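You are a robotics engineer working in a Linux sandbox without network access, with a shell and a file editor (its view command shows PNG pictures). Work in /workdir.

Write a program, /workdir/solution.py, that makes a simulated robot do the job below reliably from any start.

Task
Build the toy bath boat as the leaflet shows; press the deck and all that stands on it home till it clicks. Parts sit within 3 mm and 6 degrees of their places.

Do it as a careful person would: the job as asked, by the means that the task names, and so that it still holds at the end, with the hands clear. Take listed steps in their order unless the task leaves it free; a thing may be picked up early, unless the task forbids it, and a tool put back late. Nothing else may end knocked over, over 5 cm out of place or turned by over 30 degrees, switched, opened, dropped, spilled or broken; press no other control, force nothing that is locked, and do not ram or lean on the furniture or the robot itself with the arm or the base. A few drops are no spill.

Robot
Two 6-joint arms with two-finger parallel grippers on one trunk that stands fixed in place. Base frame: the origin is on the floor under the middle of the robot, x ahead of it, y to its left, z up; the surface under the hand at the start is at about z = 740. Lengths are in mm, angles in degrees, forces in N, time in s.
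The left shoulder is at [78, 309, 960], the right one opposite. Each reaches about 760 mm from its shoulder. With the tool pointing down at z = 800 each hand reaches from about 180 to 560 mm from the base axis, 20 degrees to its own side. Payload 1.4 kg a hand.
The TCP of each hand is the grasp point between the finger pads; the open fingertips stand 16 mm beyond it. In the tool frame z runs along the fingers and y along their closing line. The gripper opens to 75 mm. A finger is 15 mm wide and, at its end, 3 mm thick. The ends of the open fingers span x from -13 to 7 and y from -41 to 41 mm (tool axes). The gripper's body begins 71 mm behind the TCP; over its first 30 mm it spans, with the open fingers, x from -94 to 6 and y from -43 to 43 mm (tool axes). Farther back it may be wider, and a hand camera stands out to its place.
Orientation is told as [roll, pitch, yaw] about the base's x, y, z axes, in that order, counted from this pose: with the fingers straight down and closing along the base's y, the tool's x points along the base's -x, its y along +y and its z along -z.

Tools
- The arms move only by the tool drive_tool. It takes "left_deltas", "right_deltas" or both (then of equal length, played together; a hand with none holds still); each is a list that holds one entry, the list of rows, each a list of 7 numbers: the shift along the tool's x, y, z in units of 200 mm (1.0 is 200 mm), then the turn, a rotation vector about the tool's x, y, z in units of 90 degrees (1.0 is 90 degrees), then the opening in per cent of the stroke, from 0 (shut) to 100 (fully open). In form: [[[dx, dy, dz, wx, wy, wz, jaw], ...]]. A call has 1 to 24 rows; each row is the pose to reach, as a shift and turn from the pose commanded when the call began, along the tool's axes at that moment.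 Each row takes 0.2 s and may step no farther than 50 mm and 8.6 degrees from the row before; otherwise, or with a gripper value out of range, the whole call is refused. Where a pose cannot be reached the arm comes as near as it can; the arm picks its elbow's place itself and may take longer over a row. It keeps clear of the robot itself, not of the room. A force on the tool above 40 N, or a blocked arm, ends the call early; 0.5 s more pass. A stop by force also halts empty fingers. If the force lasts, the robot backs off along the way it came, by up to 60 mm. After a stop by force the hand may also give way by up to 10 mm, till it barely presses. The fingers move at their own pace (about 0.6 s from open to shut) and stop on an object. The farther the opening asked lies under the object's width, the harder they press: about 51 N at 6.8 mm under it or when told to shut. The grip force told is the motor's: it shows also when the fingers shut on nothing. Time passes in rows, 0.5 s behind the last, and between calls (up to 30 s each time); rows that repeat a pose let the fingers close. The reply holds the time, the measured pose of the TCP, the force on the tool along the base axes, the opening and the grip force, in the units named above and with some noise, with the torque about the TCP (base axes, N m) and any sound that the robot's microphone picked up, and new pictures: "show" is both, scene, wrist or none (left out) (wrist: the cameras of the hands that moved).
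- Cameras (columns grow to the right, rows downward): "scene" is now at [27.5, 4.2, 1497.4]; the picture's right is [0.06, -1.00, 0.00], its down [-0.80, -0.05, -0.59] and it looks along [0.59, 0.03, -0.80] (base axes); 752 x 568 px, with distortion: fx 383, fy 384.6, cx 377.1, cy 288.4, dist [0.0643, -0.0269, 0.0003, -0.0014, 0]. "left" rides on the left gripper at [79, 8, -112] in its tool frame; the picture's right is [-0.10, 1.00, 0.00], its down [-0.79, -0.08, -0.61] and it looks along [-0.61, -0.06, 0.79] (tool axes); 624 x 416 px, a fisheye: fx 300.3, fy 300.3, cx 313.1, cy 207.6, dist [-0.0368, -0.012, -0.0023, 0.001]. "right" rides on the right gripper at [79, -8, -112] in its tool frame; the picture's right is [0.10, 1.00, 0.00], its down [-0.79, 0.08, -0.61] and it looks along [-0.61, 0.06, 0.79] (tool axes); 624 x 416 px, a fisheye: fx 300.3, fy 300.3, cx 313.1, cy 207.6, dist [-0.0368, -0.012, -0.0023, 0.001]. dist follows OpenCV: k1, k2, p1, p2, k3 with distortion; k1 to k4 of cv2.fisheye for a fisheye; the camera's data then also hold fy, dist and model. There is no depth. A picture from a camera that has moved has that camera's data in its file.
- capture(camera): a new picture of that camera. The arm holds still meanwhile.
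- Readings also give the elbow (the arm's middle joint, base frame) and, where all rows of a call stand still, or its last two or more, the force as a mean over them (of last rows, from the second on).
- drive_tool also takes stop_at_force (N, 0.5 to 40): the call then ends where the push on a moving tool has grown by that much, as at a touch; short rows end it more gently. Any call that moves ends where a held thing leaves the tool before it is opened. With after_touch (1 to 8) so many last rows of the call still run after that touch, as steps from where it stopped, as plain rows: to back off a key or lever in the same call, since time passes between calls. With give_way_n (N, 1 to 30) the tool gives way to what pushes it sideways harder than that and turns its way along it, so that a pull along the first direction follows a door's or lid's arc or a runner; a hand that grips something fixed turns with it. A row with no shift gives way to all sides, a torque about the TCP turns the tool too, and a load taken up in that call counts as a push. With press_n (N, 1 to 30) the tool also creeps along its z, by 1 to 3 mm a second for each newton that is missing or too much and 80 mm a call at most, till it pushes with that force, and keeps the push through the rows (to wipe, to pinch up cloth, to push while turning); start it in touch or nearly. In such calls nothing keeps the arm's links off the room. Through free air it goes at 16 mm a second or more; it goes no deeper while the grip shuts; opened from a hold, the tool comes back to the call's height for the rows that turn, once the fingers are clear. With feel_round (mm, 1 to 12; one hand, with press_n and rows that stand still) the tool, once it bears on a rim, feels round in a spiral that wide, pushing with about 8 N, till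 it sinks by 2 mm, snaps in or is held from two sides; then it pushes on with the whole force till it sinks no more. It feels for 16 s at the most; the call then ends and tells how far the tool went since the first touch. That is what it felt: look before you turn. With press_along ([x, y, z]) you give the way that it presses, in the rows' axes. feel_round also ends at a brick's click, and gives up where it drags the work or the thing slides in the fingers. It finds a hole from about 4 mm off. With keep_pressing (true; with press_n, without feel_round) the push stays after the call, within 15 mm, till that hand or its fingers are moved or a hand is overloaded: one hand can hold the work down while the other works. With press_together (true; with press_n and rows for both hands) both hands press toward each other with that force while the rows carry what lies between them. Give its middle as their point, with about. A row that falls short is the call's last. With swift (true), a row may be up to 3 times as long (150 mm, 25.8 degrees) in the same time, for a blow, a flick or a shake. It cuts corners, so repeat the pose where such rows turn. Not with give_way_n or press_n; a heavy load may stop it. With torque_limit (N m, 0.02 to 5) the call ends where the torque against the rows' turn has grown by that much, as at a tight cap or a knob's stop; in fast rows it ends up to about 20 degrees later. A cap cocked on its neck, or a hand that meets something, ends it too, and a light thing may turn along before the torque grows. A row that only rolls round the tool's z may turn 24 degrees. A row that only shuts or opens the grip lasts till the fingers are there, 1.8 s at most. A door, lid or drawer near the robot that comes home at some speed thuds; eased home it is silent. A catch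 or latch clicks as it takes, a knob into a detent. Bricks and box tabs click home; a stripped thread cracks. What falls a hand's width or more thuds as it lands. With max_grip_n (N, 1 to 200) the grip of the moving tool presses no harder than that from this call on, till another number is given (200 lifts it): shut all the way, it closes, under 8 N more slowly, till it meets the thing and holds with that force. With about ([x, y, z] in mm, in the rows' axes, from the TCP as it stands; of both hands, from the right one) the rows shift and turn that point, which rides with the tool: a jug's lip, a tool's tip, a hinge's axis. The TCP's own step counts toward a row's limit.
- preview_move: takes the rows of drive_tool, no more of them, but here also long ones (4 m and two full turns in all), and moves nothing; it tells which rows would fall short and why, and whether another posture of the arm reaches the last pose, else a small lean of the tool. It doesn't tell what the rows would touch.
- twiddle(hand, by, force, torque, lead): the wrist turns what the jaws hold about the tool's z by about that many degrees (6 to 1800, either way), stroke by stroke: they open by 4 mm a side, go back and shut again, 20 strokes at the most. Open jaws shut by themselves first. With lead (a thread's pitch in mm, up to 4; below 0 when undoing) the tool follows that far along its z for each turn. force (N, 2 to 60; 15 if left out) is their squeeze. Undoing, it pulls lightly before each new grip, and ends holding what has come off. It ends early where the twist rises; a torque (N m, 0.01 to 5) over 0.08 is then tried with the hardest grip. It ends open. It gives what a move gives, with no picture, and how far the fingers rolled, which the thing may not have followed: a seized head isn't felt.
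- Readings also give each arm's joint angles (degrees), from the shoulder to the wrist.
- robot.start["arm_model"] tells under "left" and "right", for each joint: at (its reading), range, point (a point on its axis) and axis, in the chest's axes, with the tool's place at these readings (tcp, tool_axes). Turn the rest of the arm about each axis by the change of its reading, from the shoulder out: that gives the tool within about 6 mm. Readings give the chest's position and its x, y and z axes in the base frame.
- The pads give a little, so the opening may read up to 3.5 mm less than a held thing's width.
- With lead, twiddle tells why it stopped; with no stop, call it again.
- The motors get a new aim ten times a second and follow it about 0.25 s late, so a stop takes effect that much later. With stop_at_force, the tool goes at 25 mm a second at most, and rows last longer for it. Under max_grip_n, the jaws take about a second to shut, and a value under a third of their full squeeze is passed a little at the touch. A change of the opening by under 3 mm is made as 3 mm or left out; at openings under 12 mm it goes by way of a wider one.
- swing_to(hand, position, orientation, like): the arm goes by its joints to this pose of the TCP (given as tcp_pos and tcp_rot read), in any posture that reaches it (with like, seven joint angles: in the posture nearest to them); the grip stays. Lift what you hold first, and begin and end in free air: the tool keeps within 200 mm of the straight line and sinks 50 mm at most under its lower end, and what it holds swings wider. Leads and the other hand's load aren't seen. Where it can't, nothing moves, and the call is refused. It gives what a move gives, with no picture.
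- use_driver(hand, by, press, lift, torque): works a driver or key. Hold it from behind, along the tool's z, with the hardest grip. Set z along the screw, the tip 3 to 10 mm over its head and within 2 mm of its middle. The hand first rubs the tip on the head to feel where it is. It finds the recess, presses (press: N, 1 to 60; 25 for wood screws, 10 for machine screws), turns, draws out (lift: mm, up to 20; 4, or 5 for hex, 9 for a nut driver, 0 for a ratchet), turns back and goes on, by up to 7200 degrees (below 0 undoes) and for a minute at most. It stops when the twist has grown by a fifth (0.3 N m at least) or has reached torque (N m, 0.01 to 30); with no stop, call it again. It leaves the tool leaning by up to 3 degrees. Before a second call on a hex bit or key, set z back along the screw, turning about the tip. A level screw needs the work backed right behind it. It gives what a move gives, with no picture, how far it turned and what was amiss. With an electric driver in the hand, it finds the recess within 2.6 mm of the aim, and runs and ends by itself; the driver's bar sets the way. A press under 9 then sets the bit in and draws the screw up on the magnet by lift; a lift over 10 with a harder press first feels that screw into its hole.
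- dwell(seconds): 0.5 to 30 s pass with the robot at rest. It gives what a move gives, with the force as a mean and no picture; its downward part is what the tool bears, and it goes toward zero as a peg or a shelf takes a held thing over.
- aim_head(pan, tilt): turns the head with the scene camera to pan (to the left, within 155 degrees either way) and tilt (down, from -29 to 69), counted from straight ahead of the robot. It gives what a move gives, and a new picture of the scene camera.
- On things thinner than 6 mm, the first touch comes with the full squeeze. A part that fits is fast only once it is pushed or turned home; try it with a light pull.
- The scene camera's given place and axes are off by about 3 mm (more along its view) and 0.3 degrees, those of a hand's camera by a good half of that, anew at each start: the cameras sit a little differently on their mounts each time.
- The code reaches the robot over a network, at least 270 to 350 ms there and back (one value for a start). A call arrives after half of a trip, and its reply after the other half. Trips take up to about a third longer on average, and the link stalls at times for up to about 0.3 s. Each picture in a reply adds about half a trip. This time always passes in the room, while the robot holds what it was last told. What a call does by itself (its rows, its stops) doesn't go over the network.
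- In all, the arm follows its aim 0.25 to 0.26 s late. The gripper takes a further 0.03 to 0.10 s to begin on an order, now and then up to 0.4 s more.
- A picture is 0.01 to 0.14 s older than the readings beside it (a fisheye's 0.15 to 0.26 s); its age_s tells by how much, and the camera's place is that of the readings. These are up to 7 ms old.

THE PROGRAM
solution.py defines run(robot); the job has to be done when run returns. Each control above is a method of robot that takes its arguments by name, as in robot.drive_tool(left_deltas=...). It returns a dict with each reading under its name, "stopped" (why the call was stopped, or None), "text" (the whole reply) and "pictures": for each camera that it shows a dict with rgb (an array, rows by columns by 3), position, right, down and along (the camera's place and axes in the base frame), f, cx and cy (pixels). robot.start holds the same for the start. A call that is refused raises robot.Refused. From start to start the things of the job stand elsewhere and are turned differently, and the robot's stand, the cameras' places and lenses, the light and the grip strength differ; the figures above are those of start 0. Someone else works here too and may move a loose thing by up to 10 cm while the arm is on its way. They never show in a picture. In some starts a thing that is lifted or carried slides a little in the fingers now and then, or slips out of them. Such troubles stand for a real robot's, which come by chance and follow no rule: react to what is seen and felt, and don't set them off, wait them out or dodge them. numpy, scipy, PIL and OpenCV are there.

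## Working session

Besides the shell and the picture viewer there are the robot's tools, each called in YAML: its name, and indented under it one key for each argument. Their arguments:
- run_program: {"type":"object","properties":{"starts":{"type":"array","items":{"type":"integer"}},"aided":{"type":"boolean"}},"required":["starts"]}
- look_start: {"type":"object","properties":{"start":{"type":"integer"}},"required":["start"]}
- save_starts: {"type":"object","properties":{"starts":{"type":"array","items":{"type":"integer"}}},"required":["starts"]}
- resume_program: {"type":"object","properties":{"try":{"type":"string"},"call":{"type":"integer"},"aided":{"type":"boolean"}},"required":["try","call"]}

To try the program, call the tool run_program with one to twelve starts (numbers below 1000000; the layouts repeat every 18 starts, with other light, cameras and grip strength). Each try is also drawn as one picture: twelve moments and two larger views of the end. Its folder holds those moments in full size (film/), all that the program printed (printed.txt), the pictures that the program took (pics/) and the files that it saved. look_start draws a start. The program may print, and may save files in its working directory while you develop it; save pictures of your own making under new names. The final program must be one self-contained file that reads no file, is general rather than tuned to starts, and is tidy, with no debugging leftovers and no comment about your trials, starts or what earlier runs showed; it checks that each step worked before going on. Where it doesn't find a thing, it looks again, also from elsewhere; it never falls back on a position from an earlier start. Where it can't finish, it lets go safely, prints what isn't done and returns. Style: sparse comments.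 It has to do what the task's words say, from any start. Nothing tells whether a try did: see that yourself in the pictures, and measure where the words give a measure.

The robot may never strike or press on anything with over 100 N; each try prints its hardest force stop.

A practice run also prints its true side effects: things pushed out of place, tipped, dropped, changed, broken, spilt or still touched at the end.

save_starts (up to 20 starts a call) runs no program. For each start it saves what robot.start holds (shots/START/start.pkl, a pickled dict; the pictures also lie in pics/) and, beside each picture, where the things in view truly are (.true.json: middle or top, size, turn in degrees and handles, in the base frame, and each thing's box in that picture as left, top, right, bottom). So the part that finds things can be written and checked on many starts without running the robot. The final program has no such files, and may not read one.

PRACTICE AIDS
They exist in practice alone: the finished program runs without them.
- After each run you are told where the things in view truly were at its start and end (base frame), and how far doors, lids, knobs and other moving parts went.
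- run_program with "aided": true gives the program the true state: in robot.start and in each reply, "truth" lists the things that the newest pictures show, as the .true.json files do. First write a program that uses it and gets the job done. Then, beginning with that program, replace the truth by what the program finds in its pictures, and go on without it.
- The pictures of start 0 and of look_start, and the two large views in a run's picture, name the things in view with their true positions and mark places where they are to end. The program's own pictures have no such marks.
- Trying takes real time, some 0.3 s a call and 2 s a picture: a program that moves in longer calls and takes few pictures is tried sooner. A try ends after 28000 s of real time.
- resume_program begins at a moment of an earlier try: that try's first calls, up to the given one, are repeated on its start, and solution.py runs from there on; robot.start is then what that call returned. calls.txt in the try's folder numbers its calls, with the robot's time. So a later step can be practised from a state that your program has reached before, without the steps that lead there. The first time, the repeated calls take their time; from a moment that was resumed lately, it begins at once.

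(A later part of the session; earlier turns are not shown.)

```bash
cd /workdir; cat src/g_rig.py src/d_arm.py
```

```text
# ---------------------------------------------------------------- moving and looking

LEAD = np.r_[9.0, 9.0, 12.0, np.radians([1.5, 1.5, 1.5])]
HOVER = 35.0


class Setback(Exception):
    """Something did not go as planned; the job takes stock and tries again."""


class Rig:
    def __init__(self, robot):
        self.robot, self.belief = robot, Belief()
        self.arms = [Arm(name, self.belief) for name in HANDS]
        self.head = Frame(np.eye(4), Frame(np.eye(4)), self.belief, self.belief.grow(spread(2, 2, 3.5, 0.3, 0.3, 0.3)))
        self.parts = [Part(kind, self.belief) for kind in ["hull"] + [step.kind for step in STEPS.values()] + ["board"]]
        self.hull, self.board = self.parts[0], self.parts[-1]
        self.snaps, self.pops, self.leaning = 0, 0, False
        self.note(robot.start)
        for arm in self.arms:
            arm.aim = arm.reading
            arm.mount.base = inv(arm.aim) @ camera_pose(robot.start["pictures"][arm.name])

    @property
    def known(self):
        return [part for part in self.parts if all(p.state != "lost" for p in self.parts if p.frame in part.frame.chain())]

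    def carried(self, part):
        """A part and all that is fitted on it."""
        return [other for other in self.parts if part.frame in other.frame.chain()]

    def belied(self, part, least=SEEN):
        """Whether the last picture should have shown a part, with what is fitted on it, and did not."""
        return sum((other.support - least) * other.edges for other in self.carried(part) if other.support is not None) < 0

    def note(self, reply):
        for arm in self.arms:
            arm.read(reading_pose(reply, arm.name))
            arm.width, arm.force = reply[arm.name + "_grip_width"], np.array(reply[arm.name + "_ft_force"])
            arm.angles = list(reply[arm.name + "_joint angles"])
        heard = "".join(line for line in reply.get("text", "").splitlines() if line.startswith("heard"))
        self.snaps, self.pops = self.snaps + heard.count("snap") + heard.count("click"), self.pops + heard.count("pop")
        self.leaning = "leant on" in reply.get("text", "")

    def drive(self, arm, aims, mm=40.0, degrees=7.0):
        """Plays commanded poses, in steps of at most that size, and slowly enough for the joints' offsets to keep up."""
        path, offsets = [arm.aim], [arm.offsets(arm.nearest(T)) for T in [arm.aim] + aims]
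        for aim, change in zip(aims, np.abs(np.diff(offsets, axis=0)).max(1)):
            path += between(path[-1], aim, mm, degrees, change / 0.65)
        for first in range(1, len(path), 24):
            steps, lead = [inv(arm.aim) @ T for T in path[first:first + 24]], gap(arm.aim, arm.reading)
            rows = [np.r_[T[:3, 3] / 200, np.degrees(rotvec(T[:3, :3])) / 90, arm.jaw / OPEN * 100].tolist() for T in steps]
            reply = self.robot.drive_tool(**{arm.name + "_deltas": [rows]}, max_grip_n=arm.squeeze, show="none")
            self.note(reply)
            arm.aim, arm.parked = path[first:first + 24][-1], False
            if reply["stopped"] or "out of reach" in reply["text"]:
                arm.aim, arm.adrift = arm.reading if reply["stopped"] else nudge(arm.reading, lead), True
                raise Setback(f"the {arm.name} arm stopped: {reply['stopped'] or 'out of reach'}")

    def set_jaws(self, arm, width, squeeze=None):
        arm.jaw, arm.squeeze = min(width, OPEN), squeeze or arm.squeeze
        for _ in range(4):
            before = arm.width
            with contextlib.suppress(Setback):
                self.drive(arm, [arm.aim] * 3)
                if abs(arm.width - before) < 0.4 or abs(arm.width - arm.jaw) < 1.5:
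                    break

    def regain(self, arm):
        """After a stop only an absolute move tells again which pose is commanded."""
        if arm.adrift:
            turned = Rotation.from_matrix(arm.aim[:3, :3] @ TOOL_DOWN).as_euler("xyz", degrees=True)
            with contextlib.suppress(self.robot.Refused):
                reply = self.robot.swing_to(hand=arm.name, position=arm.aim[:3, 3].tolist(), orientation=turned.tolist(), like=arm.angles)
                self.note(reply)
                arm.adrift = bool(reply["stopped"])

    def glide(self, arm, T, mm=15.0):
        """A short straight move to a true pose."""
        self.drive(arm, [arm.as_read(step) for step in between(arm.hand.T, T, mm, 5)], mm + 10)

    def lift(self, arm, height=HOVER):
        self.glide(arm, shifted(arm.hand.T, UP * height), 8)
        self.regain(arm)

    def settle(self, arm, T, tolerance=0.7, span=25.0, height=1.5, tries=8):
        """Corrects for the joints' friction until the tool, and what lies within span of it, is at T."""
        target = arm.as_read(T)
        for k in range(tries + 1):
            error = gap(target, arm.reading)
            miss = max(np.linalg.norm(error[:2]), abs(error[2]) * tolerance / height, np.linalg.norm(error[3:]) * span)
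            if miss < tolerance * (1 + 0.08 * k) or k == tries or self.leaning:
                return miss
            lead = gap(arm.aim, target)
            lead = np.clip(lead + 0.6 * error, -LEAD, LEAD) if k or (np.abs(lead) < LEAD).all() else np.zeros(6)
            self.drive(arm, [arm.forward(arm.nearest(nudge(target, lead)))])

    def lower(self, arm, T):
        """Goes straight down toward T until it is there or something holds the tool up."""
        target, stalls = arm.as_read(T), 0
        for _ in range(120):
            error, height = gap(target, arm.reading), arm.reading[2, 3]
            if -error[2] < 0.3 or height - arm.aim[2, 3] > (9 if stalls >= 2 else 17) or self.leaning:
                return
            step = np.r_[0.5 * error[:2], -min(2.0, 1.2 - error[2]), 0.3 * error[3:]]
            self.drive(arm, [arm.forward(arm.nearest(nudge(arm.aim, step)))])
            stalls = stalls + 1 if height - arm.reading[2, 3] < 0.25 * -step[2] else 0

    def press(self, arm, force):
        self.drive(arm, [arm.pushing(arm.reading, -UP * force)] * 2, 6, 2)

    def room(self, arm, T, limit, width=None, load=None, without=()):
        """The gap, up to the limit, between the arm with its hand at T and its load (shape, pose in the hand) and the parts."""
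        movers = [(arm.shape(width), T)] + ([(load[0], T @ load[1])] if load else [])
        limit, forearm = min(limit, platform_gap(T) - 8), arm.forearm(T)
        for part in self.known:
            if part.state != "held" and part not in without:
                there = part.T
                limit = part.shape.distance(apply(inv(there), forearm), limit + LINK_RADIUS) - LINK_RADIUS
                for shape, place in movers:
                    limit = clearance(shape, place, part.shape, there, limit)
        return limit

    def raised(self, arm, T, height, load):
        points = arm.shape().extremes if load is None else np.r_[arm.shape().extremes, apply(load[1], load[0].extremes)]
        for _ in range(2):
            T = arm.forward(arm.nearest(shifted(T, UP * max(0.0, TABLE + height - apply(T, points)[:, 2].min()))))
        return T

    def travel(self, arm, goal):
        """With the other arm aside, goes up, across by the joints and down, as low as the parts allow."""
        for other in self.arms:
            if other is not arm:
                self.park(other)
        self._travel(arm, goal)

    def _travel(self, arm, goal):
        load = (arm.load.shape, arm.load.frame.T) if arm.load else None
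        routes, blind = [], len(self.known) < len(self.parts)
        for height in (45, 80, 125, 175, 210)[2 * blind:]:
            qa, qb = (arm.nearest(self.raised(arm, T, height, load)) for T in (arm.hand.T, goal))
            n = int(np.ceil(np.abs((qb - qa) * [1.6, 1.4, 1, 1, 1, 1]).max() / 6 + 1e-6))
            over = [self.raised(arm, arm.forward(qa + (qb - qa) * k / n), height, load) for k in range(n + 1)]
            up, down = between(arm.hand.T, over[0], 25, 5), between(over[-1], goal, 25, 5)
            room = min(min(self.room(arm, T, 18, load=load) for T in over), min(self.room(arm, T, 2, load=load) for T in up + down) + 16)
            routes.append((room, up + over[1:] + down))
            if room >= 17.9:
                break
        self.drive(arm, [arm.as_read(T) for T in max(routes, key=lambda route: route[0])[1]], 48, 7.4)

    def park(self, arm):
        if not arm.parked:
            self._travel(arm, pose((200, 520 * arm.side, 985), rot("z", 58 * arm.side) @ TOOL_DOWN))
            self.regain(arm)
            arm.parked = True

    def view(self, arm=None):
        """A new picture from an arm's camera, or from the head's."""
        camera = arm.name if arm else "scene"
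        picture = self.robot.capture(camera=camera)["pictures"][camera]
        if arm:
            arm.read(camera_pose(picture) @ inv(arm.mount.base))
        else:
            self.head.parent.base = camera_pose(picture)
        return View(picture, arm.mount if arm else self.head, [Body(a.shape(camera=a is not arm), a.hand) for a in self.arms])

    def calibrate_mount(self, arm):
        """Finds the camera's place on the hand from the outline of the open fingers."""
        view = self.view(arm)
        view.blockers = []
        fingers = Body(gripper(round(arm.width, 1), arm.side, body=False, camera=False), arm.hand)
        _, self.belief.P = self.belief.fit([(view, fingers)], reaches=(10, 6, 4, 2, 2))

    def match(self, view, parts=None):
        """Fits parts to a picture; each one's support then tells whether it was where expected (None: not in sight)."""
        belief, bodies, close = self.belief, self.known, view.lens.fisheye
        prior, eye = belief.x.copy(), view.frame.world()[:3, 3]
        for part in parts or bodies:
            part.support = None
        outlines = [Outline(view, part, bodies) for part in parts or bodies if not close or np.linalg.norm(part.middle - eye) < 600]
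        outlines = [outline for outline in outlines if outline.trust.sum() >= 5]
        shifts = []
        for outline in outlines:
            reach = min(3 * belief.doubt(view, outline.body) + 3, 70)
            shift, score = outline.search(reach, 2.0 if reach > 12 else 1.0)
            if score > (0.4 if outline.trust.mean() > 0.7 else 0.2):
                shifts.append((outline, shift))
        if shifts:
            belief.slide(shifts, prior)
        seen = [outline.body for outline in outlines]
        for reaches in ((5, 3) if close else (2.5, 2), (2,)):
            if seen:
                outlines, P = belief.fit([(view, part) for part in seen], bodies, reaches, prior)
                for outline in outlines:
                    outline.body.support, outline.body.edges = outline.support(), outline.trust.sum()
                seen = [part for part in seen if part.support > SEEN]
        if seen:
            belief.P = P
        else:
            belief.x = prior

    def allow_slide(self, view, part):
        """Lets a held part lie elsewhere in the fingers if the picture is then clearly better explained."""
        belief, before, supports = self.belief, part.frame.T, []
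        A = lever(before[:3, 3] - part.grasp.pad)
        x, P, slide = belief.x, belief.P, A @ spread(1.5, 0.1, 3, 0.3, 5, 0.3) @ A.T
        for share in (0, 1):
            belief.x, belief.P = x.copy(), P.copy()
            part.frame.loosen(share * slide)
            self.match(view, [part])
            supports.append(part.support or 0.0)
        belief.x, belief.P = x, P
        if supports[1] > supports[0] + 0.12:
            part.frame.loosen(slide)

    def follow_wheels(self, view, axle):
        """The axle spins freely in its notches; takes the turn of its paddles that suits the picture."""
        def support(T):
            axle.frame.base = T
            return Outline(view, axle, self.known).match(2).support()

        axle.frame.base = max([axle.frame.base @ pose(R=rot("y", a)) for a in range(-20, 25, 5)], key=support)
        axle.frame.loosen(spread(0.1, 0.5, 0, 0, 3, 0))
        self.match(view, [axle])

    def look(self, arm):
        """Takes in a picture of a hand's camera; if nothing in it is where expected, another one, trusting the arm less."""
        for again in (True, False):
            view = self.view(arm)
            if arm.load:
                self.allow_slide(view, arm.load)
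            x, P = self.belief.x.copy(), self.belief.P.copy()
            self.match(view)
            supports = [part.support for part in self.known if part.support is not None and part.state != "held"]
            if not again or max(supports, default=1) > 0.5:
                break
            self.belief.x, self.belief.P = x, P
            self.belief.fade(arm.rest, 1.0, spread(5, 5, 5, 1.2, 1.2, 1.2))
        for part in self.known:
            if part.kind == "axle" and part.state == "fitted" and part.support is not None and part.support < 0.6:
                self.follow_wheels(view, part)
            elif part.state == "loose":
                part.frame.loosen(on_table(0.15, 0.15))
        return view

# ---------------------------------------------------------------- the arms

OPEN, FIRM, GENTLE = 75.0, 200.0, 12.0
JOINT_LOW = np.array([-148.0, -88, 24, -88, 2, -118])
JOINT_HIGH = np.array([173.0, 118, 175, 88, 178, 118])
JOINT_ZERO = np.array([0.0, 0, 90, 0, 90, 0])
LINKS = np.array([[20, 0, 0], [0, 0, 264], [245, 0, 60], [74, 0, 0], [35, 0, 0], [131.3, 0, -44]])
LINK_RADIUS, WRIST_MOTOR = 42.0, 72.0
FLANGE = np.array([[0.0, 0, 1], [0, 1, 0], [-1, 0, 0]])
STIFFNESS = np.radians([80.0, 80, 80, 10, 10, 10]) * 1000
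LINK_KG = np.array([1.5, 1.0, 0.4, 0.4, 0.7])
ERROR_SIGMAS = np.r_[0.5, 1.0, 0.6, 3.5, 1.0, 3.5, 0.01, 0.05, 0.1, 0.4, 0.4, 0.2, [0.2] * 6, [4.0] * 3, 0.3, 1.0, [0.7] * 2]
# The readings make up for most of the shift that comes with a tilt of the wrist; mm for each degree.
MADE_UP = np.outer([3.9, 0, -0.6, 0, 0, 0], np.eye(6)[3])
ERROR_REST = spread(0.4, 0.4, 0.4, 0.1, 0.1, 0.12)
PLATFORM_FRONT, PLATFORM_TOP = 154.0, 893.0
HAND_CORNERS = np.r_[box(78, 96, -23, 23, -138, -112), box(-97, 6, -44, 44, -86, -60), box(-77, -10, -33, 33, -212, -210)[:4], [(0, 0, FINGERTIP)]]


def platform_gap(T):
    """How far the hand, at one or many poses, keeps from the platform that the arms stand on."""
    X = T[..., :3, :3] @ HAND_CORNERS.T + T[..., :3, 3:]
    return np.maximum(X[..., 0, :] - PLATFORM_FRONT, X[..., 2, :] - PLATFORM_TOP).min(-1)


class Arm:
    """Kinematics of one arm, and a linear model of how its true pose differs from the one it reads."""

    def __init__(self, name, belief):
        self.name, self.side, self.belief = name, 1 if name == "left" else -1, belief
        self.foot = np.array([60.0, 300.0 * self.side, 960.0])
        self.signs = np.array([-self.side, 1, 1, 1, self.side, -self.side])
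        self.rest = belief.grow(ERROR_REST)
        slots = slice(self.rest.start, belief.grow(np.diag(ERROR_SIGMAS ** 2)).stop)
        self.hand = Frame(np.eye(4), None, belief, slots)
        self.mount = Frame(np.eye(4), self.hand, belief, belief.grow(spread(1.5, 1.0, 1.6, 0.15, 0.15, 0.15)))
        self.q = self.angles = self.reading = self.aim = self.width = self.force = self.load = None
        self.jaw, self.squeeze, self.parked, self.adrift = OPEN, FIRM, False, False

    def skeleton(self, q):
        """Axes and places of the joints, and the tool's pose."""
        R, p, axes, places = np.eye(3), self.foot, [], []
        for axis, sign, degrees, link in zip("zyyyzx", self.signs, q - JOINT_ZERO, LINKS):
            axes.append(sign * R[:, "xyz".index(axis)])
            places.append(p)
            R = R @ rot(axis, sign * degrees)
            p = p + R @ link
        return np.array(axes), np.array(places), pose(p, R @ FLANGE)

    def forward(self, q):
        return self.skeleton(q)[2]

    def joints(self, T, least_elbow=14.0):
        """Joint angles for one or many tool poses; the elbow comes out at its least where the pose is too far."""
        R = T[..., :3, :3]
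        wrist = T[..., :3, 3] - 44 * R[..., 0] - 166.3 * R[..., 2] - self.foot
        pan = np.arctan2(wrist[..., 1], wrist[..., 0])
        c, s = np.cos(pan)[..., None], np.sin(pan)[..., None]
        out, side = c * R[..., 0, :] + s * R[..., 1, :], c * R[..., 1, :] - s * R[..., 0, :]
        pitch = np.arctan2(-R[..., 2, 2], out[..., 2])
        r = np.hypot(wrist[..., 0], wrist[..., 1]) - 20 - 74 * np.cos(pitch)
        z = wrist[..., 2] + 74 * np.sin(pitch)
        upper, lower = 264.0, np.hypot(245, 60)
        bend = np.arccos(np.clip((r * r + z * z - upper ** 2 - lower ** 2) / (2 * upper * lower), -1, 1))
        bend = np.maximum(bend, np.radians(least_elbow) - np.arctan2(60, 245))
        shoulder = np.arctan2(r, z) - np.arctan2(lower * np.sin(bend), upper + lower * np.cos(bend))
        elbow = bend + np.arctan2(60, 245) - np.pi / 2
        q = np.stack([pan, shoulder, elbow, pitch - shoulder - elbow, np.arcsin(np.clip(side[..., 2], -1, 1)),
                      np.arctan2(side[..., 0], side[..., 1])], -1)
        return wrap(np.degrees(q)) * self.signs + JOINT_ZERO

    def nearest(self, T):
        """Joint angles within the limits that come near a pose."""
        return np.clip(self.joints(T, JOINT_LOW[2] + 1), JOINT_LOW + 1, JOINT_HIGH - 1)

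    def strain(self, T, margin=1.0):
        """What poses cost for lying near the joints' limits or close to the robot; infinite beyond them."""
        q = self.joints(T)
        room = np.minimum(q - JOINT_LOW, JOINT_HIGH - q)
        cost = (np.maximum(1 - room / [30, 20, 55, 20, 30, 25], 0) ** 2 * 3).sum(-1)
        wrist = T[..., :3, 3] - 44 * T[..., :3, 0] - 166 * T[..., :3, 2]
        cramped = (np.linalg.norm((wrist - self.foot)[..., :2], axis=-1) < 150) | (wrist[..., 0] < 130) | (platform_gap(T) < 22)
        motor = wrist[..., 2] + WRIST_MOTOR * np.sin(np.radians(q[..., 1:4].sum(-1)))
        return np.where((room.min(-1) > margin) & ~cramped & (motor > TABLE + LINK_RADIUS + 5), cost, np.inf)

    def pushing(self, T, force):
        """The pose to command so that the tool, held up at T, pushes with this force."""
        q = self.joints(T)
        return self.forward(q + np.degrees(self.jacobian(q)[:3].T @ force) / STIFFNESS)

    def shape(self, width=None, camera=True):
        return gripper(round(2 * (self.width if width is None else width)) / 2, self.side, camera=camera)

    def forearm(self, T):
        """Points along the middle of the links between elbow and hand, and of the motor that stands out from the wrist."""
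        axes, places, _ = self.skeleton(self.nearest(T))
        links = [np.linspace(a, b, n) for a, b, n in zip(places[2:], places[3:], (10, 4, 3))]
        return np.concatenate(links + [np.linspace(places[4], places[4] + WRIST_MOTOR * self.side * axes[4], 4)])

    def jacobian(self, q):
        axes, places, T = self.skeleton(q)
        return np.radians(np.r_[np.cross(axes, T[:3, 3] - places).T, axes.T])

    def error_terms(self, q):
        axes, places, T = self.skeleton(q)
        J = self.jacobian(q)
        centres = np.array([places[1:3].mean(0), places[2:4].mean(0), places[4], places[5], apply(T, [-34, 0, -80])])
        sag = np.array([axes[j] @ np.cross(LINK_KG[max(j - 1, 0):] @ (centres[max(j - 1, 0):] - places[j]), -UP) for j in range(6)]) / 102
        lean = np.radians(np.r_[np.cross(np.eye(3), T[:3, 3] - self.foot).T, np.eye(3)])[:, :2]
        lengths = np.r_[unit(np.diff(places[1:4], axis=0)).T, np.zeros((3, 2))]
        return np.c_[np.eye(6), J + MADE_UP, J * sag, J * np.radians(q - [0, 30, 100, 40, 90, 0]), np.eye(6)[:, :3], lean, lengths]

    def offsets(self, q):
        """How far the joints truly lie off these readings; this grows fast as the arm stretches."""
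        return np.linalg.solve(self.jacobian(q), self.error_terms(q) @ self.belief.x[self.hand.slots])

    def read(self, T):
        q = self.nearest(T)
        if self.q is not None:
            keep = np.exp(-np.abs(q - self.q).max() / 60 - 0.002)
            self.belief.fade(self.rest, keep, (1 - keep ** 2) * ERROR_REST)
        self.q, self.reading, self.hand.gain = q, T, self.error_terms(q)
        true = T @ inv(self.forward(q)) @ self.forward(q + self.offsets(q))
        self.hand.base = nudge(true, -self.hand.gain @ self.belief.x[self.hand.slots])

    def solve(self, T):
        """The readings with which the tool truly is at T or as near as it safely gets, and the miss in mm."""
        reading = T
        for _ in range(10):
            q = self.nearest(reading)
            while abs((offsets := self.offsets(q))[2]) > 21 and q[2] < 70:
                q += [0, -1, 2, -1, 0, 0]
            miss = gap(T, self.forward(q + offsets))
            reading = nudge(self.forward(q), miss)
            if np.linalg.norm(miss[:3]) < 0.1:
                break
        return q, np.linalg.norm(miss[:3]) + 100 * np.linalg.norm(miss[3:])

    def as_read(self, T):
        return self.forward(self.solve(T)[0])

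    def reaches(self, *poses):
        return all(miss < 1 and np.isfinite(self.strain(self.forward(q), 0)) for q, miss in map(self.solve, poses))


def reading_pose(reply, hand):
    R = Rotation.from_euler("xyz", reply[hand + "_tcp_rot"], degrees=True).as_matrix()
    return pose(reply[hand + "_tcp_pos"], R @ TOOL_DOWN)
```

```bash
cd /workdir; ls dev | tr '\n' ' '; echo; cat dev/fake.py; cat dev/loc.py; cat dev/mk.sh; cat dev/t56.py; ls runs | tail -30; ls runs/049_start50005
```

```text
__pycache__ all.sh all2.sh ba.py calls.py crops.py data.py dims.json draw.py e1.py ed.py errfit.py exp1.py exp10.py exp11.py exp2.py exp3.py exp4.py exp5.py exp6.py exp9.py fake.py geo.py grip.json grip.py kin.py kin0.py lg.sh lib.py loc.py mk.sh models.py mont.py mv.py old_vision.py oldlib.py ov ov.py par.sh pics.py sol_027.py sol_033.py sol_034.py sol_035.py sol_044.py sol_048.py spy.py state stats.py t1.py t10.py t11.py t12.py t13.py t14.py t15.py t2.py t20.py t21.py t22.py t23.py t24.py t25.py t26.py t3.py t30.py t31.py t32.py t33.py t34.py t35.py t36.py t37.py t38.py t39.py t4.py t40.py t41.py t5.py t50.py t51.py t52.py t53.py t54.py t55.py t56.py t57.py t6.py t60.py t61.py t62.py t63.py t64.py t7.py t8.py t9.py tap.py tilts.py truth.py views.py 
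import sys; sys.path.insert(0,'/workdir'); import pickle,json,time
import solution
from solution import *
solution.LOG=open('/dev/null','w')
class R: pass
def world(s):
    seed,s=divmod(s,1000); job=world0(s); rig=job.rig; rng=np.random.default_rng(seed*1000+s)
    for p in rig.known:
        if seed: p.lay(shifted(p.T,np.array([9.,0,0])),1.5,2)
    for p in rig.known if seed>1 else ():
        if p.kind in('board','mast'): continue
        for _ in range(30):
            T=resting(p.shape,rot('z',rng.uniform(0,360))@p.T[:3,:3],p.middle+np.r_[rng.uniform(-40,8),rng.uniform(-40,40),0])
            far=min(np.linalg.norm((apply(T,p.shape.middle)-a.foot)[:2]) for a in rig.arms)
            if far<740 and apply(T,p.shape.extremes)[:,0].min()>215 and all(clearance(p.shape,T,o.shape,o.T,16)>=16 for o in rig.known if o is not p): p.lay(T,1.5,2); break
    return job
def world0(s):
    r=R(); r.start=pickle.load(open(f'/workdir/shots/{s}/start.pkl','rb')); r.Refused=KeyError
    job=Job(Spy(r)); T={}
    for c in ('scene','left','right'):
        tr=json.load(open(f'/workdir/shots/{s}/pics/000_{c}.true.json'))['things']
        for t in tr: T[(t['name'],tuple(t['centre']))]=t
    for t in T.values():
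        if t['name'] in NAMES: next(p for p in job.rig.parts if p.kind==NAMES[t['name']] and p.state=='lost').lay(truth_pose(t),1.5,2)
        if t['name']=='white mast': M=rot('z',t['yaw']); job.rig.board.lay(pose(np.r_[t['centre'][:2],740]+M@[40.5,0,0],M),1,1)
    job.planner.sides=SIDES[s%18]
    return job
SIDES={0:(640,630),1:(590,690),2:(695,432),3:(695,490),4:(690,590),5:(592,690),6:(592,690),7:(542,695),8:(690,587),9:(640,635),10:(487,695),11:(690,587),12:(695,392),13:(592,690),14:(695,440),15:(690,587),16:(642,627),17:(695,332)}
if __name__=='__main__':
  for s in map(int,sys.argv[1:]):
    job=world(s); rig=job.rig; out=[]; lost=[p.kind for p in rig.parts if p.state=='lost']
    def pick(part,move):
        T=part.T@move.grasp.T; U=move.goal@move.grasp.T; job._t=f"{part.kind[:4]}:{move.arm.name[0]}{angle(T[:3,2],-UP):.0f}>{angle(U[:3,2],-UP):.0f}"+(f"p{list(PAD_POINTS).index(move.grasp.pad)}" if move.grasp.pad not in (DEEP,SHORT) else '')+(f"h{[h is move.grasp.hold for h in KINDS[part.kind].holds].index(True)}" if move.grasp.hold.cost>1 else '')+f'({move.cost:.1f})'; part.origin=part.middle
    def put(part,move,wary=True): y=apply(move.goal,part.shape.middle)[1]; out.append(job._t+(f'EDGE{min(job.planner.sides[0]-y,job.planner.sides[1]+y):.0f}' if min(job.planner.sides[0]-y,job.planner.sides[1]+y)<130 else '')); part.lay(resting(part.shape,part.shape.toppled(move.goal[:3,:3]),apply(move.goal,part.shape.middle)),1,1)
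    def drag(part,arm,T,stroke): out.append(f'DRAG-{part.kind}:{arm.name[0]}{angle(T[:3,2],-UP):.0f}'); part.lay(shifted(part.T,stroke*.85),1,1)
    def fit(name,part,move): part.frame.reset(inv(job.fitted[STEPS[name].on].T)@move.goal,PLAY[0],job.fitted[STEPS[name].on].frame); part.state='fitted'; job.fitted[name]=part; out.append('+'+move.arm.name[0])
    def inspect(part):
        if not list(itertools.islice(job.planner.lookouts(part.middle,part.shape.radius,[part,rig.board]),1)): out.append('NOLOOK-'+part.kind)
    def find(kind):
        r=[p for p in rig.known if p.kind==kind and p.state=='loose']
        if not r: raise Setback('unknown')
        return r
    job.pick,job.put,job.drag,job.fit,job.scout.inspect,job.scout.find=pick,put,drag,fit,inspect,find
    t=time.time()
    for name in ['hull']+list(STEPS):
        try: job.moor() if name=='hull' else job.add(name)
        except Setback as e:
            out.append(f'SETBACK({name} {e})')
            if name in('hull','deck','cabin','wheelhouse','roof','mast'): break
    solution._print(s,lost,' '.join(out),f'{time.time()-t:.0f}s',flush=True)
import sys; sys.path.insert(0,'/workdir'); import json,glob,os
from fake import *
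def load(f):
    p=json.load(open(f[:-4]+'.json')); p['rgb']=cv2.imread(f)[:,:,::-1].copy(); return p
def localize(view,frame,bodies,reach=40):
    b=frame.belief; prior=b.x.copy(); sh=[]
    for body in bodies:
        o=Outline(view,body,bodies)
        if o.trust.sum()>8:
            s,sc=o.search(reach,2.0)
            if sc>0.4: sh.append((o,s))
    b.slide(sh,prior)
    ol,P=b.fit([(view,o.body) for o,_ in sh],bodies,(6,4,2),prior)
    ol=[o for o in ol if o.support()>.4]
    ol,P=b.fit([(view,o.body) for o in ol],bodies,(3,2),prior)
    return ol
if __name__=='__main__':
    run=glob.glob('/workdir/runs/'+sys.argv[1])[0]; s=int(run.split('start')[1])%18; hand=sys.argv[2]; last=int(sys.argv[3]); skip=sys.argv[4:]
    job=world(s); arm=job.rig.arms[HANDS.index(hand)]
    bodies=[Body(p.shape,Frame(p.T)) for p in job.rig.known if p.kind not in skip+['pennant','board']]
    mount=inv(arm.reading)@camera_pose(job.rig.robot.start['pictures'][hand])
    np.set_printoptions(precision=2,suppress=True,linewidth=190)
    for f in sorted(glob.glob(f'{run}/pics/*_{hand}.png'),key=lambda f:int(os.path.basename(f).split('_')[0])):
        n=int(os.path.basename(f).split('_')[0])
        if n>last: break
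        p=load(f); b=Belief(); T=camera_pose(p)@inv(mount); H=Frame(T,None,b,b.grow(spread(15,15,15,5,5,5)))
        v=View(p,Frame(mount,H),[Body(gripper(70,arm.side),H)])
        try: ol=localize(v,H,bodies)
        except Exception as e: solution._print(n,'fail'); continue
        q=arm.joints(T); solution._print(n,len(ol),q.round(),'dq',arm.joints(H.T)-q,'gap',gap(H.T,T)*[1,1,1,57.3,57.3,57.3])
cd /workdir; cat src/[a-z]_*.py > /tmp/dbg/sol.py; printf '\n\n' >> /tmp/dbg/sol.py; cat dev/spy.py >> /tmp/dbg/sol.py
import sys,glob,cv2,numpy as np
run=sys.argv[1]
fs=sorted(glob.glob(f'/workdir/runs/{run}*/pics/*.png'),key=lambda f:int(f.split('/')[-1].split('_')[0]))
print(' '.join(f.split('/')[-1][:-4].replace('_scene','S').replace('_left','l').replace('_right','r') for f in fs))
045_start314
045_start315
045_start316
045_start317
046_start317
047_start317
048_start400
048_start401
048_start402
048_start403
048_start404
048_start405
048_start406
048_start407
048_start408
048_start409
048_start410
048_start411
049_start317
049_start412
049_start413
049_start414
049_start415
049_start416
049_start417
049_start50003
049_start50005
049_start50007
049_start50015
049_start50019
calls.txt
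film
film.png
pics
printed.txt
solution.py
```

```bash
cd /workdir; cat runs/049_start50005/printed.txt; python dev/t56.py 049_start50005; cat dev/spy.py; cat dev/pics.py dev/crops.py; cat src/c_vision.py
```

```text
Setback: the left arm stopped: stopped in row 10 (left hand): the held thing left the tool; the commanded pose is now the measured one
Setback: the ballast is not where it seemed
Setback: the ballast is not where it seemed
Setback: the ballast is not where it seemed
Setback: the ballast is not where it seemed
Setback: the ballast is not where it seemed
Not home: ballast, axle, deck, port bollard, starboard bollard, lower ring, upper ring, cabin, aft stack, fore stack, wheelhouse, roof, beacon, mast, pennant
000S 000l 000r 001l 002r 003S 007S 008l 012l 013r 018r 021S 023l 026S 030r 033r 036r 044r 048r 061r 064r 068S 070l 073l 077l 084l 088l 100l 101l 104l 106l 109l 112l 120l 127S 131l 133l 138S 139S 140S 141S 143l 146l 148l 153r 155r 157r 160r
# development harness
import pickle,os,time
np.set_printoptions(precision=1,suppress=True,linewidth=190)
NAMES={'red boat hull':'hull','beige boat deck':'deck','white cabin':'cabin','blue wheelhouse':'wheelhouse','red roof':'roof','black bollard':'bollard','yellow smokestack':'stack','white mast':'mast','blue pennant':'pennant','orange life ring':'ring','green beacon':'beacon','steel ballast block':'ballast','green paddle axle':'axle'}
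LOG=None
def log(*a):
    global LOG
    if LOG is None: LOG=open('log.txt','w')
    print(*a,file=LOG,flush=True)
_print=print
def print(*a,**k):
    _print(*a,**k)
    if 'file' not in k: log('PRINT',*a)
class Spy:
    def __init__(s,robot): s.r=robot; s.start=robot.start; s.Refused=robot.Refused; s.n=0; s.truth=[]; s.pic=None; s.t=0; s.npic=0
    def __getattr__(s,k):
        def f(**kw):
            r=getattr(s.r,k)(**kw); s.n+=1; s.t=r.get('time_s',s.t)
            if r.get('pictures'): s.pic=list(r['pictures'].values())[0]; s.truth=r.get('truth',[]); s.npic=s.n; spy_moved(s)
            ex=[l for l in r.get('text','').split('\n') if l and not l.startswith(('stops so far','time_s','left_','right_','chest','head','left joints','right joints')) and k=='drive_tool']
            if ex or r.get('stopped'): log(f'   !! call {s.n}',r.get('stopped'),ex)
            return r
        return f
SEENAT={}; TOUCHED=set()
def spy_moved(s):
    for k in {NAMES.get(t['name'],t['name']) for t in s.truth}:
        C=[np.array(t['centre'],float) for t in s.truth if NAMES.get(t['name'],t['name'])==k]; L=SEENAT.setdefault(k,[]); n=2 if k in('bollard','ring','stack') else 1
        new=[c for c in C if all(np.linalg.norm(c-p)>8 for p in L)]
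        for c in new:
            if len(L)>=n and k not in TOUCHED: log(f'MOVED {k} call {s.n} to {c} from {min(L,key=lambda p:np.linalg.norm(c-p))}')
        if len(C)==n: L[:]=C
        else:
            L[:]=[next((c for c in C if np.linalg.norm(c-p)<=8),p) for p in L]+new
def spy_overlay(view,rgb,outlines,sc=2):
    im=cv2.resize(rgb,None,fx=sc,fy=sc,interpolation=cv2.INTER_CUBIC)
    for o in outlines:
        for p,w,er,tr in zip((view.project(o.place())+.5)*sc-.5,o.weight,o.errors(),o.trust):
            cv2.circle(im,tuple(np.round(p*16).astype(int)),13,(0,255,0) if w>0.3*tr and abs(er)<0.8 else (255,255,0) if w>0.3*tr else (255,0,255),-1,cv2.LINE_AA,4)
    return im[::-1,::-1] if view.lens.fisheye else im
def spy_wrap(cls,name,after=None,before=None):
    f=getattr(cls,name)
    def g(self,*a,**k):
        if before: before(self,*a,**k)
        r=f(self,*a,**k)
        if after: after(self,r,*a,**k)
        return r
    setattr(cls,name,g)
def spy_true(s,p):
    t=[t for t in s.truth if NAMES.get(t['name'])==p.kind]
    if not t: return ''
    t=min(t,key=lambda t:np.linalg.norm(t['centre']-p.middle)); return f" true-est {t['centre']-p.middle} tilt {t['tilt']} yaw {t['yaw']}/{heading(p.T[:3,0]):.0f}"
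def spy_match(rig,r,view,parts=None):
    s=rig.robot
    if parts and parts[0].state in('held','fitted'): return
    os.makedirs('ov',exist_ok=True); known=rig.known
    cv2.imwrite(f'ov/{s.npic:04d}.jpg',spy_overlay(view,s.pic['rgb'],[Outline(view,p,known).match(2) for p in known if p.support is not None])[:,:,::-1],[1,85])
    if parts: log(f'  found {s.npic}',parts[0].kind,parts[0].middle,f'up {parts[0].T[2,:3]} support',parts[0].support and round(parts[0].support,2),spy_true(s,parts[0])); return
    txt=''
    for p in known:
        if p.state=='held': txt=f' held {gap(p.frame.T,inv(p.grasp.T))*[1,1,1,57,57,57]} sd{np.sqrt(np.diag(p.frame.cov()))*[1,1,1,57,57,57]}'+spy_true(s,p)
    log(f'  look {s.npic} {"hand" if view.lens.fisheye else "scene"}',' '.join(f'{p.kind[:4]}{"*" if p.state=="held" else ""}={p.support:.1f}' for p in known if p.support is not None and (p.support<.5 or p.state=='held' or p.kind=='hull')),txt)
spy_wrap(Rig,'match',spy_match)
spy_wrap(Rig,'settle',lambda rig,r,*a,**k:log(f'  settle {rig.robot.n} miss {r:.1f}'))
SPY={}
def spy_state(arm):
    p=arm.load; name=SPY.get('name')
    return f"F{arm.force} lead{gap(arm.aim,arm.reading)[:3]} "+(f"at{gap(inv(SPY['job'].seat(name))@p.T@inv(SPY['alike']),np.eye(4))*[1,1,1,57,57,57]}" if name and p else '')
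spy_wrap(Rig,'lower',lambda rig,r,arm,T:log(f'  lower {rig.robot.n} left {arm.hand.T[2,3]-T[2,3]:.1f}',spy_state(arm)))
spy_wrap(Rig,'press',lambda rig,r,arm,f:log(f'  press {rig.robot.n} {f}',spy_state(arm)))
def spy_pick(job,part,move):
    SPY['name']=None; T=part.T@move.grasp.T; TOUCHED.clear(); TOUCHED.update([part.kind]+(['bollard','ring','stack'] if 0 else []))
    log(f'PICK {part.kind} call {job.rig.robot.n} t={job.rig.robot.t} {move.arm.name} at{part.middle} z-axis{T[:3,2]} q{move.arm.joints(T).round()} hold{move.grasp.hold.middle} pad{move.grasp.pad} open {move.opening} -> {move.goal[:3,3]} up{move.goal[2,:3]} q{move.arm.joints(move.goal@move.grasp.T).round()}')
spy_wrap(Job,'pick',lambda job,r,part,move:log(f'  width {move.arm.width}'),spy_pick)
def spy_drag(job,part,arm,T,stroke): log(f'DRAG {part.kind} call {job.rig.robot.n} {arm.name} at{part.middle} tool{T[:3,3]} z-axis{T[:3,2]} q{arm.joints(T).round()} stroke{stroke}')
spy_wrap(Job,'drag',None,spy_drag)
def spy_fit(job,name,part,move): SPY.update(job=job,name=name,alike=inv(job.seat(name))@move.goal); log('FIT',name)
def spy_fitted(job,r,name,part,move): SPY['name']=None; log(f"DONE {name} support {part.support}",spy_true(job.rig.robot,part),'hull',spy_true(job.rig.robot,job.rig.hull))
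spy_wrap(Job,'fit',spy_fitted,spy_fit)
spy_wrap(Scout,'inspect',None,lambda sc,part:log(f'INSPECT {part.kind} call {sc.rig.robot.n} {part.middle}'))
def truth_pose(t):
    n=NAMES[t['name']]; shape=SHAPES[n]
    R=rot('z',t['yaw']) if t['tilt']==0 else rot('z',t['yaw']+180)@rot('y',-90) if n!='pennant' else rot('z',t['yaw'])@rot('x',90)@rot('z',8.6)
    T=resting(shape,R,np.array(t['centre']))
    if n=='mast': T[2,3]+=10
    return T
_run=run
def run(robot):
    t=time.process_time(); _run(Spy(robot)); log('cpu',time.process_time()-t)
spy_wrap(Finder,'misfits',lambda f,r,rivals:f.view.lens.fisheye and log('  rivals',f.kind,[f'{s.score:.2f}/{m/r.min():.2f}/{apart(f.kind,s.T,rivals[0].T):.0f}' for s,m in zip(rivals,r)]))
def spy_frames(rig): return [rig.head,rig.head.parent]+[f for a in rig.arms for f in (a.hand,a.mount)]+[p.frame for p in rig.parts]
def spy_save(job,name):
    rig=job.rig; F=spy_frames(rig); os.makedirs('state',exist_ok=True); log('STEP',name,'call',rig.robot.n,'t',rig.robot.t)
    d=dict(x=rig.belief.x,P=rig.belief.P,frames=[(f.base,f.gain,F.index(f.parent) if f.parent else None) for f in F],site=job.site,
      parts=[(p.state,p.fallen,p.origin) for p in rig.parts],fitted={k:rig.parts.index(p) for k,p in job.fitted.items()},
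      arms=[{k:getattr(a,k) for k in ('q','reading','aim','width','force','jaw','squeeze','parked','adrift')} for a in rig.arms],name=name)
    pickle.dump(d,open(f'state/{rig.robot.n}.pkl','wb'))
def spy_load(job,f):
    d=pickle.load(open(f,'rb')); rig=job.rig; F=spy_frames(rig); rig.belief.x,rig.belief.P,job.site=d['x'],d['P'],d['site']
    for fr,(b,g,p) in zip(F,d['frames']): fr.base,fr.gain,fr.parent=b,g,None if p is None else F[p]
    for p,s in zip(rig.parts,d['parts']): p.state,p.fallen,p.origin=s
    job.fitted={k:rig.parts[i] for k,i in d['fitted'].items()}
    for a,s in zip(rig.arms,d['arms']): a.__dict__.update(s)
    return d['name']
spy_wrap(Job,'add',None,spy_save)
import sys,glob,json,cv2,numpy as np
from views import sheet
def pic(run,n):
    f=glob.glob(f'/workdir/runs/{run}*/pics/{int(n):03d}_*.png')[0]; d=json.load(open(f[:-3]+'json')); d['rgb']=cv2.imread(f)[:,:,::-1].copy(); d['name']=f.split('/')[-1][:-4]; return d
if __name__=='__main__':
    it=[(p['rgb'][::-1,::-1] if 'scene' not in p['name'] else p['rgb'][76:492,64:688],p['name']) for p in (pic(sys.argv[1],n) for n in sys.argv[2:])]
    sheet(it,3)
import sys
from pics import *
def crops(run,ns,box=(192,150,432,400),k=2,cols=4):
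    ims=[]
    for n in ns:
        p=pic(run,n); im=cv2.resize(p['rgb'][::-1,::-1][box[1]:box[3],box[0]:box[2]],None,fx=k,fy=k,interpolation=cv2.INTER_CUBIC); cv2.putText(im,p['name'],(2,14),0,.5,(255,255,0),1); ims.append(im)
    while len(ims)%cols: ims.append(ims[0]*0)
    cv2.imwrite('/tmp/a.png',np.vstack([np.hstack(ims[i:i+cols]) for i in range(0,len(ims),cols)])[:,:,::-1])
if __name__=='__main__': crops(sys.argv[1],sys.argv[2:])

# ---------------------------------------------------------------- fitting shapes to pictures

def _contrasts():
    """For each pair of paints, the mix of channels that steps by one between them and minds shading least."""
    colours = np.array(list(COLOURS.values()))
    table = np.zeros((len(colours), len(colours), 3))
    for i, a in enumerate(colours):
        for j, b in enumerate(colours):
            d = a - b if np.abs(a - b).max() > 0.05 else 0.3 * a
            w = np.linalg.solve(0.004 * np.eye(3) + 0.06 * (np.outer(a, a) + np.outer(b, b)), d)
            table[i, j] = w / (w @ d)
    return table


CONTRASTS = _contrasts()
NEUTRAL = np.array([np.ptp(c) < 0.1 for c in COLOURS.values()])
STEEL, WHITE, BLACK, WOOD, FINGER = (PAINTS.index(p) for p in ("steel", "white", "black", "wood", "finger"))
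SEEN = 0.33


class Belief:
    """One Gaussian over all that is uncertain: the errors of arms and cameras and the poses of the parts."""

    def __init__(self):
        self.x, self.P = np.zeros(0), np.zeros((0, 0))

    def grow(self, cov):
        n, k = len(self.x), len(cov)
        self.x, self.P = np.pad(self.x, (0, k)), np.pad(self.P, (0, k))
        self.P[n:, n:] = cov
        return slice(n, n + k)

    def fade(self, slots, keep, cov):
        self.x[slots] *= keep
        self.P[slots] *= keep
        self.P[:, slots] *= keep
        self.P[slots, slots] += cov

    def links(self, frames):
        G = np.zeros((6 * len(frames), len(self.x)))
        for k, frame in enumerate(frames):
            G[6 * k:6 * k + 6, frame.slots] = frame.gain
        return G

    def effect(self, frame, point):
        """How the belief shifts and turns, in the base's axes, a point that rides with a frame."""
        G = np.zeros((6, len(self.x)))
        for link in frame.chain():
            if link.belief:
                R = link.parent.world()[:3, :3] if link.parent else np.eye(3)
                G[:, link.slots] += lever(point - link.world()[:3, 3]) @ np.kron(np.eye(2), R) @ link.gain
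        return G

    def tie(self, frame, T, cov):
        """Takes in that a frame lies at T in the base frame, within cov."""
        G = self.effect(frame, T[:3, 3])
        gain = self.P @ G.T @ np.linalg.inv(G @ self.P @ G.T + cov)
        self.x, self.P = self.x + gain @ gap(T, frame.world()), self.P - gain @ G @ self.P

    def doubt(self, view, body):
        """By how many pixels a body may lie off its expected place in a view (one standard deviation)."""
        middle, eye = apply(body.frame.world(), body.shape.middle), view.frame.world()
        G = view.lens.slope(apply(inv(eye), middle)) @ eye[:3, :3].T @ (self.effect(body.frame, middle) - self.effect(view.frame, middle))[:3]
        return np.sqrt(np.linalg.eigvalsh(G @ self.P @ G.T)[-1])

    def adjust(self, outlines, scale, prior, rounds=2):
        """Moves the mean from the prior one so that the matched edges fit; returns the covariance that goes with it."""
        frames = list({id(f): f for o in outlines for f in o.body.frame.chain() + o.view.frame.chain() if f.belief}.values())
        if not frames:
            return self.P
        G = self.links(frames)
        PG = self.P @ G.T
        for _ in range(rounds):
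            H, g = equations(outlines, frames, scale)
            gain = PG @ np.linalg.inv(np.eye(len(g)) + H @ G @ PG)
            self.x = prior + gain @ (H @ G @ (self.x - prior) - g)
        P = self.P - gain @ H @ PG.T
        return (P + P.T) / 2

    def fit(self, pairs, others=(), reaches=(6, 3, 2), prior=None):
        """Fits the edges of (view, body) pairs from coarse to fine."""
        prior = self.x.copy() if prior is None else prior
        bodies = list({id(b): b for b in [body for _, body in pairs] + list(others)}.values())
        for reach in reaches:
            outlines = [Outline(view, body, bodies) for view, body in pairs]
            for scale in (0.7, 0.4):
                P = self.adjust([outline.match(reach) for outline in outlines], scale * reach, prior)
        return outlines, P

    def slide(self, shifts, prior):
        """Moves the mean so that each (outline, shift) shifts that far in its picture."""
        for outline, shift in shifts:
            outline.found = outline.view.project(outline.place()) + shift
            outline.weight = np.full(len(outline.points), min(3.0, 60.0 / len(outline.points)))
        widest = max(np.linalg.norm(shift) for _, shift in shifts)
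        for scale in (2 + widest, 2 + widest / 3, 3):
            self.adjust([outline for outline, _ in shifts], scale, prior)


class Frame:
    """A pose in its parent's axes: a base pose, nudged by its share of the belief."""

    def __init__(self, base, parent=None, belief=None, slots=None):
        self.base, self.parent, self.belief, self.slots, self.gain = base, parent, belief, slots, np.eye(6)
        self._known = None

    @property
    def T(self):
        if not self.belief:
            return self.base
        d = self.gain @ self.belief.x[self.slots]
        key = d.tobytes() + self.base.tobytes()
        if not self._known or self._known[0] != key:
            self._known = key, nudge(self.base, d)
        return self._known[1]

    def world(self):
        return self.T if self.parent is None else self.parent.world() @ self.T

    def chain(self):
        return [self] + (self.parent.chain() if self.parent else [])

    def reset(self, T, cov, parent=None):
        self.base, self.parent = T, parent
        self.belief.fade(self.slots, 0.0, cov)

    def loosen(self, cov):
        self.belief.fade(self.slots, 1.0, cov)

    def cov(self):
        return self.gain @ self.belief.P[self.slots, self.slots] @ self.gain.T


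class Body:
    def __init__(self, shape, frame):
        self.shape, self.frame = shape, frame


class View:
    def __init__(self, picture, frame, blockers=()):
        self.lens, self.frame, self.blockers = Lens(picture), frame, list(blockers)
        rgb = picture["rgb"].astype(np.float32)
        self.size = np.array(rgb.shape[1::-1])
        self.image = cv2.GaussianBlur(rgb / self._table_colour(rgb), (0, 0), 0.6)
        self._slopes = {}

    def _table_colour(self, rgb):
        uv = np.stack(np.meshgrid(np.arange(4, self.size[0], 8), np.arange(4, self.size[1], 8)), -1).reshape(-1, 2)
        X = self.on_level(uv, TABLE)
        good = (np.abs(X[:, 0] - 480) < 280) & (np.abs(X[:, 1]) < 520) & self.shows(uv)
        good &= np.isinf(self.cast(self.blockers, uv)[0])
        pixels = rgb[uv[:, 1], uv[:, 0]][good if good.sum() > 60 else slice(None)]
        grey = pixels[np.ptp(pixels, axis=1) < 0.22 * pixels.max(1)]
        return np.median(grey if len(grey) > 30 else pixels, axis=0) + np.float32(1e-3)

    def project(self, X):
        return self.lens.project(apply(inv(self.frame.world()), X))

    def shows(self, uv, margin=3):
        inside = (uv > margin).all(-1) & (uv < self.size - 1 - margin).all(-1)
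        return inside & (np.linalg.norm(uv - self.lens.c, axis=-1) < 300 - margin if self.lens.fisheye else True)

    def on_level(self, uv, z):
        T = self.frame.world()
        rays = self.lens.rays(uv) @ T[:3, :3].T
        return T[:3, 3] + rays * ((z - T[2, 3]) / np.minimum(rays[..., 2], -1e-3))[..., None]

    def cast(self, bodies, uv):
        rays, eye = self.lens.rays(uv), self.frame.world()
        depth, paint, normal = np.full(len(uv), np.inf), np.zeros(len(uv), int), np.tile(UP, (len(uv), 1))
        for body in bodies:
            world = body.frame.world()
            T = inv(world) @ eye
            d, p, n = body.shape.cast(T[:3, 3], rays @ T[:3, :3].T)
            nearer = d < depth
            depth[nearer], paint[nearer], normal[nearer] = d[nearer], p[nearer], n[nearer] @ world[:3, :3].T
        return depth, paint, normal

    def slopes(self, blur):
        if blur not in self._slopes:
            image = cv2.GaussianBlur(self.image, (0, 0), blur)
            gain = 2.5 * np.hypot(blur, 1.0) / 8
            self._slopes[blur] = np.concatenate([cv2.Sobel(image, -1, 1, 0), cv2.Sobel(image, -1, 0, 1)], -1) * gain
        return self._slopes[blur]


class Outline:
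    """The edges of a body that a view should show, and where the picture has them."""

    def __init__(self, view, body, others=(), spacing=3.0):
        self.view, self.body = view, body
        shape, lens = body.shape, view.lens
        T = inv(view.frame.world()) @ body.frame.world()
        sight = unit(shape.points - inv(T)[:3, 3])
        facing = (shape.faces * sight[:, None]).sum(2) < 0
        index = np.flatnonzero((facing[:, 0] != facing[:, 1]) | (facing.all(1) & shape.sharp))
        X = apply(T, shape.points[index])
        uv = lens.project(X)
        tangent = lens.project(X + 0.1 * shape.tangents[index] @ T[:3, :3].T) - uv
        normal = unit(tangent) @ [[0, 1], [-1, 0]]
        outward = lens.project(X + 0.1 * shape.faces[index].sum(1) @ T[:3, :3].T) - uv
        normal *= np.where((normal * outward).sum(1) < 0, -1, 1)[:, None]
        bodies = [body] + [b for b in view.blockers + list(others) if b is not body]
        keep = np.flatnonzero(view.shows(uv, 5) & (X[:, 2] > 0) & (np.linalg.norm(tangent, axis=1) > 0.02 * lens.f[0] / np.linalg.norm(X, axis=1)))
        far = np.linalg.norm(X[keep], axis=1)
        keep = keep[view.cast(bodies, uv[keep])[0] > far - 0.4]
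        cells = np.c_[np.floor(uv[keep] / spacing), np.round(normal[keep] * 1.2)]
        keep = keep[np.unique(cells, axis=0, return_index=True)[1]]
        index, X, uv, normal = index[keep], X[keep], uv[keep], normal[keep]
        steps = np.array([-2.2, -0.5, 0.5, 2.2]) if lens.fisheye else np.array([-0.9, -0.3, 0.3, 0.9])
        depth, paint, faces = view.cast(bodies, (uv[:, None] + normal[:, None] * steps[:, None]).reshape(-1, 2))
        depth, paint, faces = depth.reshape(-1, 4), paint.reshape(-1, 4), faces.reshape(-1, 4, 3)
        inner, outer = paint[:, 1], paint[:, 2]
        same = inner == outer
        rise = faces[:, 1, 2] - faces[:, 2, 2]
        good = (paint[:, 0] == inner) & (paint[:, 3] == outer) & (~same | (np.abs(rise) > 0.6))
        good &= (outer != FINGER) | (inner == FINGER) | (depth[:, 2] > np.linalg.norm(X, axis=1))
        good &= ~(np.isin(inner, (BLACK, FINGER)) & np.isin(outer, (BLACK, FINGER)))
        # The sides of steel mirror what is round them.
        good &= (inner != STEEL) | (faces[:, 1, 2] > 0.6) | NEUTRAL[outer]
        mix = CONTRASTS[inner, outer] * np.where(same, np.sign(rise), 1)[:, None]
        # White may be darker than the table on its sides, and anywhere under the hand.
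        shaded = (faces[:, 1, 2] < 0.6) | (np.linalg.norm(X, axis=1) < 165)
        either = ((inner == STEEL) | (inner == WHITE) & shaded & (outer == 0)) & NEUTRAL[outer]
        trust = np.where(same | either, 0.4, 1.0)
        self.index, self.normal, self.mix = index[good], normal[good], mix[good]
        self.either, self.trust, self.inner, self.outer = either[good], trust[good], inner[good], outer[good]
        self.points = shape.points[self.index]
        self.found, self.weight = uv[good], np.zeros(good.sum())

    def place(self):
        return apply(self.body.frame.world(), self.points)

    def errors(self):
        return ((self.view.project(self.place()) - self.found) * self.normal).sum(1)

    def match(self, reach):
        """Looks along each edge's normal for the step in colour that it should make."""
        if not len(self.points):
            return self
        uv = self.view.project(self.place())
        t = np.arange(-reach - 1.5, reach + 1.6, 0.5)
        side = self.normal @ [[0, 1], [-1, 0]]
        profile = 0
        for s in (-1.0, 0.0, 1.0):
            at = ((uv + s * side)[:, None] + self.normal[:, None] * t[:, None]).astype(np.float32)
            profile = profile + cv2.remap(self.view.image, at, None, cv2.INTER_LINEAR, borderMode=cv2.BORDER_REPLICATE)
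        signal = (profile * self.mix[:, None]).sum(2) / 3
        step, t = signal[:, :-4] - signal[:, 4:], t[2:-2]
        step = np.where(self.either[:, None], np.abs(step), step)
        peaks = (step[:, 1:-1] >= step[:, :-2]) & (step[:, 1:-1] > step[:, 2:])
        merit = np.where(peaks, np.minimum(step[:, 1:-1], 0.7) * np.exp(-0.7 * (t[1:-1] / reach) ** 2), -1)
        best, rows = merit.argmax(1) + 1, np.arange(len(uv))
        a, b, c = step[rows, best - 1], step[rows, best], step[rows, best + 1]
        offset = t[best] + 0.25 * np.clip((a - c) / np.minimum(a - 2 * b + c, -1e-9), -1, 1)
        self.found = uv + self.normal * offset[:, None]
        self.weight = self.trust * np.clip((b - 0.06) / 0.22, 0, 1) * (merit.max(1) > 0)
        return self

    def support(self, tolerance=1.0):
        """The share of the expected edges that the picture has."""
        if len(self.points) < 4:
            return 0.0
        return (self.weight * (np.abs(self.errors()) < tolerance)).sum() / self.trust.sum()

    def search(self, reach, blur=1.5):
        """The best shift of the whole outline in the picture, and how well it then fits."""
        if len(self.points) < 4:
            return np.zeros(2), 0.0
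        stride = 2 if blur >= 1.5 else 1
        reach = int(np.ceil(reach / stride)) * stride
        slopes = cv2.copyMakeBorder(self.view.slopes(blur), reach, reach, reach, reach, cv2.BORDER_CONSTANT)
        uv = np.clip(np.round(self.view.project(self.place())).astype(int), 0, self.view.size - 1)
        mixes = -(self.normal[:, :, None] * self.mix[:, None]).reshape(-1, 6).astype(np.float32)
        total = 0
        for (u, v), mix, either, trust in zip(uv, mixes, self.either, self.trust):
            step = slopes[v:v + 2 * reach + 1:stride, u:u + 2 * reach + 1:stride] @ mix
            total = total + trust * np.clip(np.abs(step) if either else step, -0.3, 0.6)
        v, u = np.unravel_index(total.argmax(), total.shape)
        return np.array([u, v]) * stride - reach, total.max() / self.trust.sum() / 0.6


def equations(outlines, frames, scale):
    """Normal equations of the edge errors for nudges of the frames."""
    H, g = np.zeros((6 * len(frames),) * 2), np.zeros(6 * len(frames))
    for outline in outlines:
        if not len(outline.points):
            continue
        X, eye = outline.place(), outline.view.frame.world()
        local = apply(inv(eye), X)
        error = ((outline.view.lens.project(local) - outline.found) * outline.normal).sum(1)
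        pull = (outline.view.lens.slope(local) * outline.normal[:, :, None]).sum(1) @ eye[:3, :3].T
        carriers, viewers = outline.body.frame.chain(), outline.view.frame.chain()
        columns, J = [], []
        for k, frame in enumerate(frames):
            sign = (frame in carriers) - (frame in viewers)
            if sign:
                R = frame.parent.world()[:3, :3] if frame.parent else np.eye(3)
                J.append(sign * np.c_[pull @ R, np.cross(X - frame.world()[:3, 3], pull) @ R])
                columns += range(6 * k, 6 * k + 6)
        if columns:
            J = np.hstack(J)
            weight = outline.weight / (1 + (error / scale) ** 2) ** 2 / (max(0.7, scale) ** 2 + len(X) / 300)
            H[np.ix_(columns, columns)] += J.T @ (J * weight[:, None])
            g[columns] += J.T @ (weight * error)
    return H, g
```

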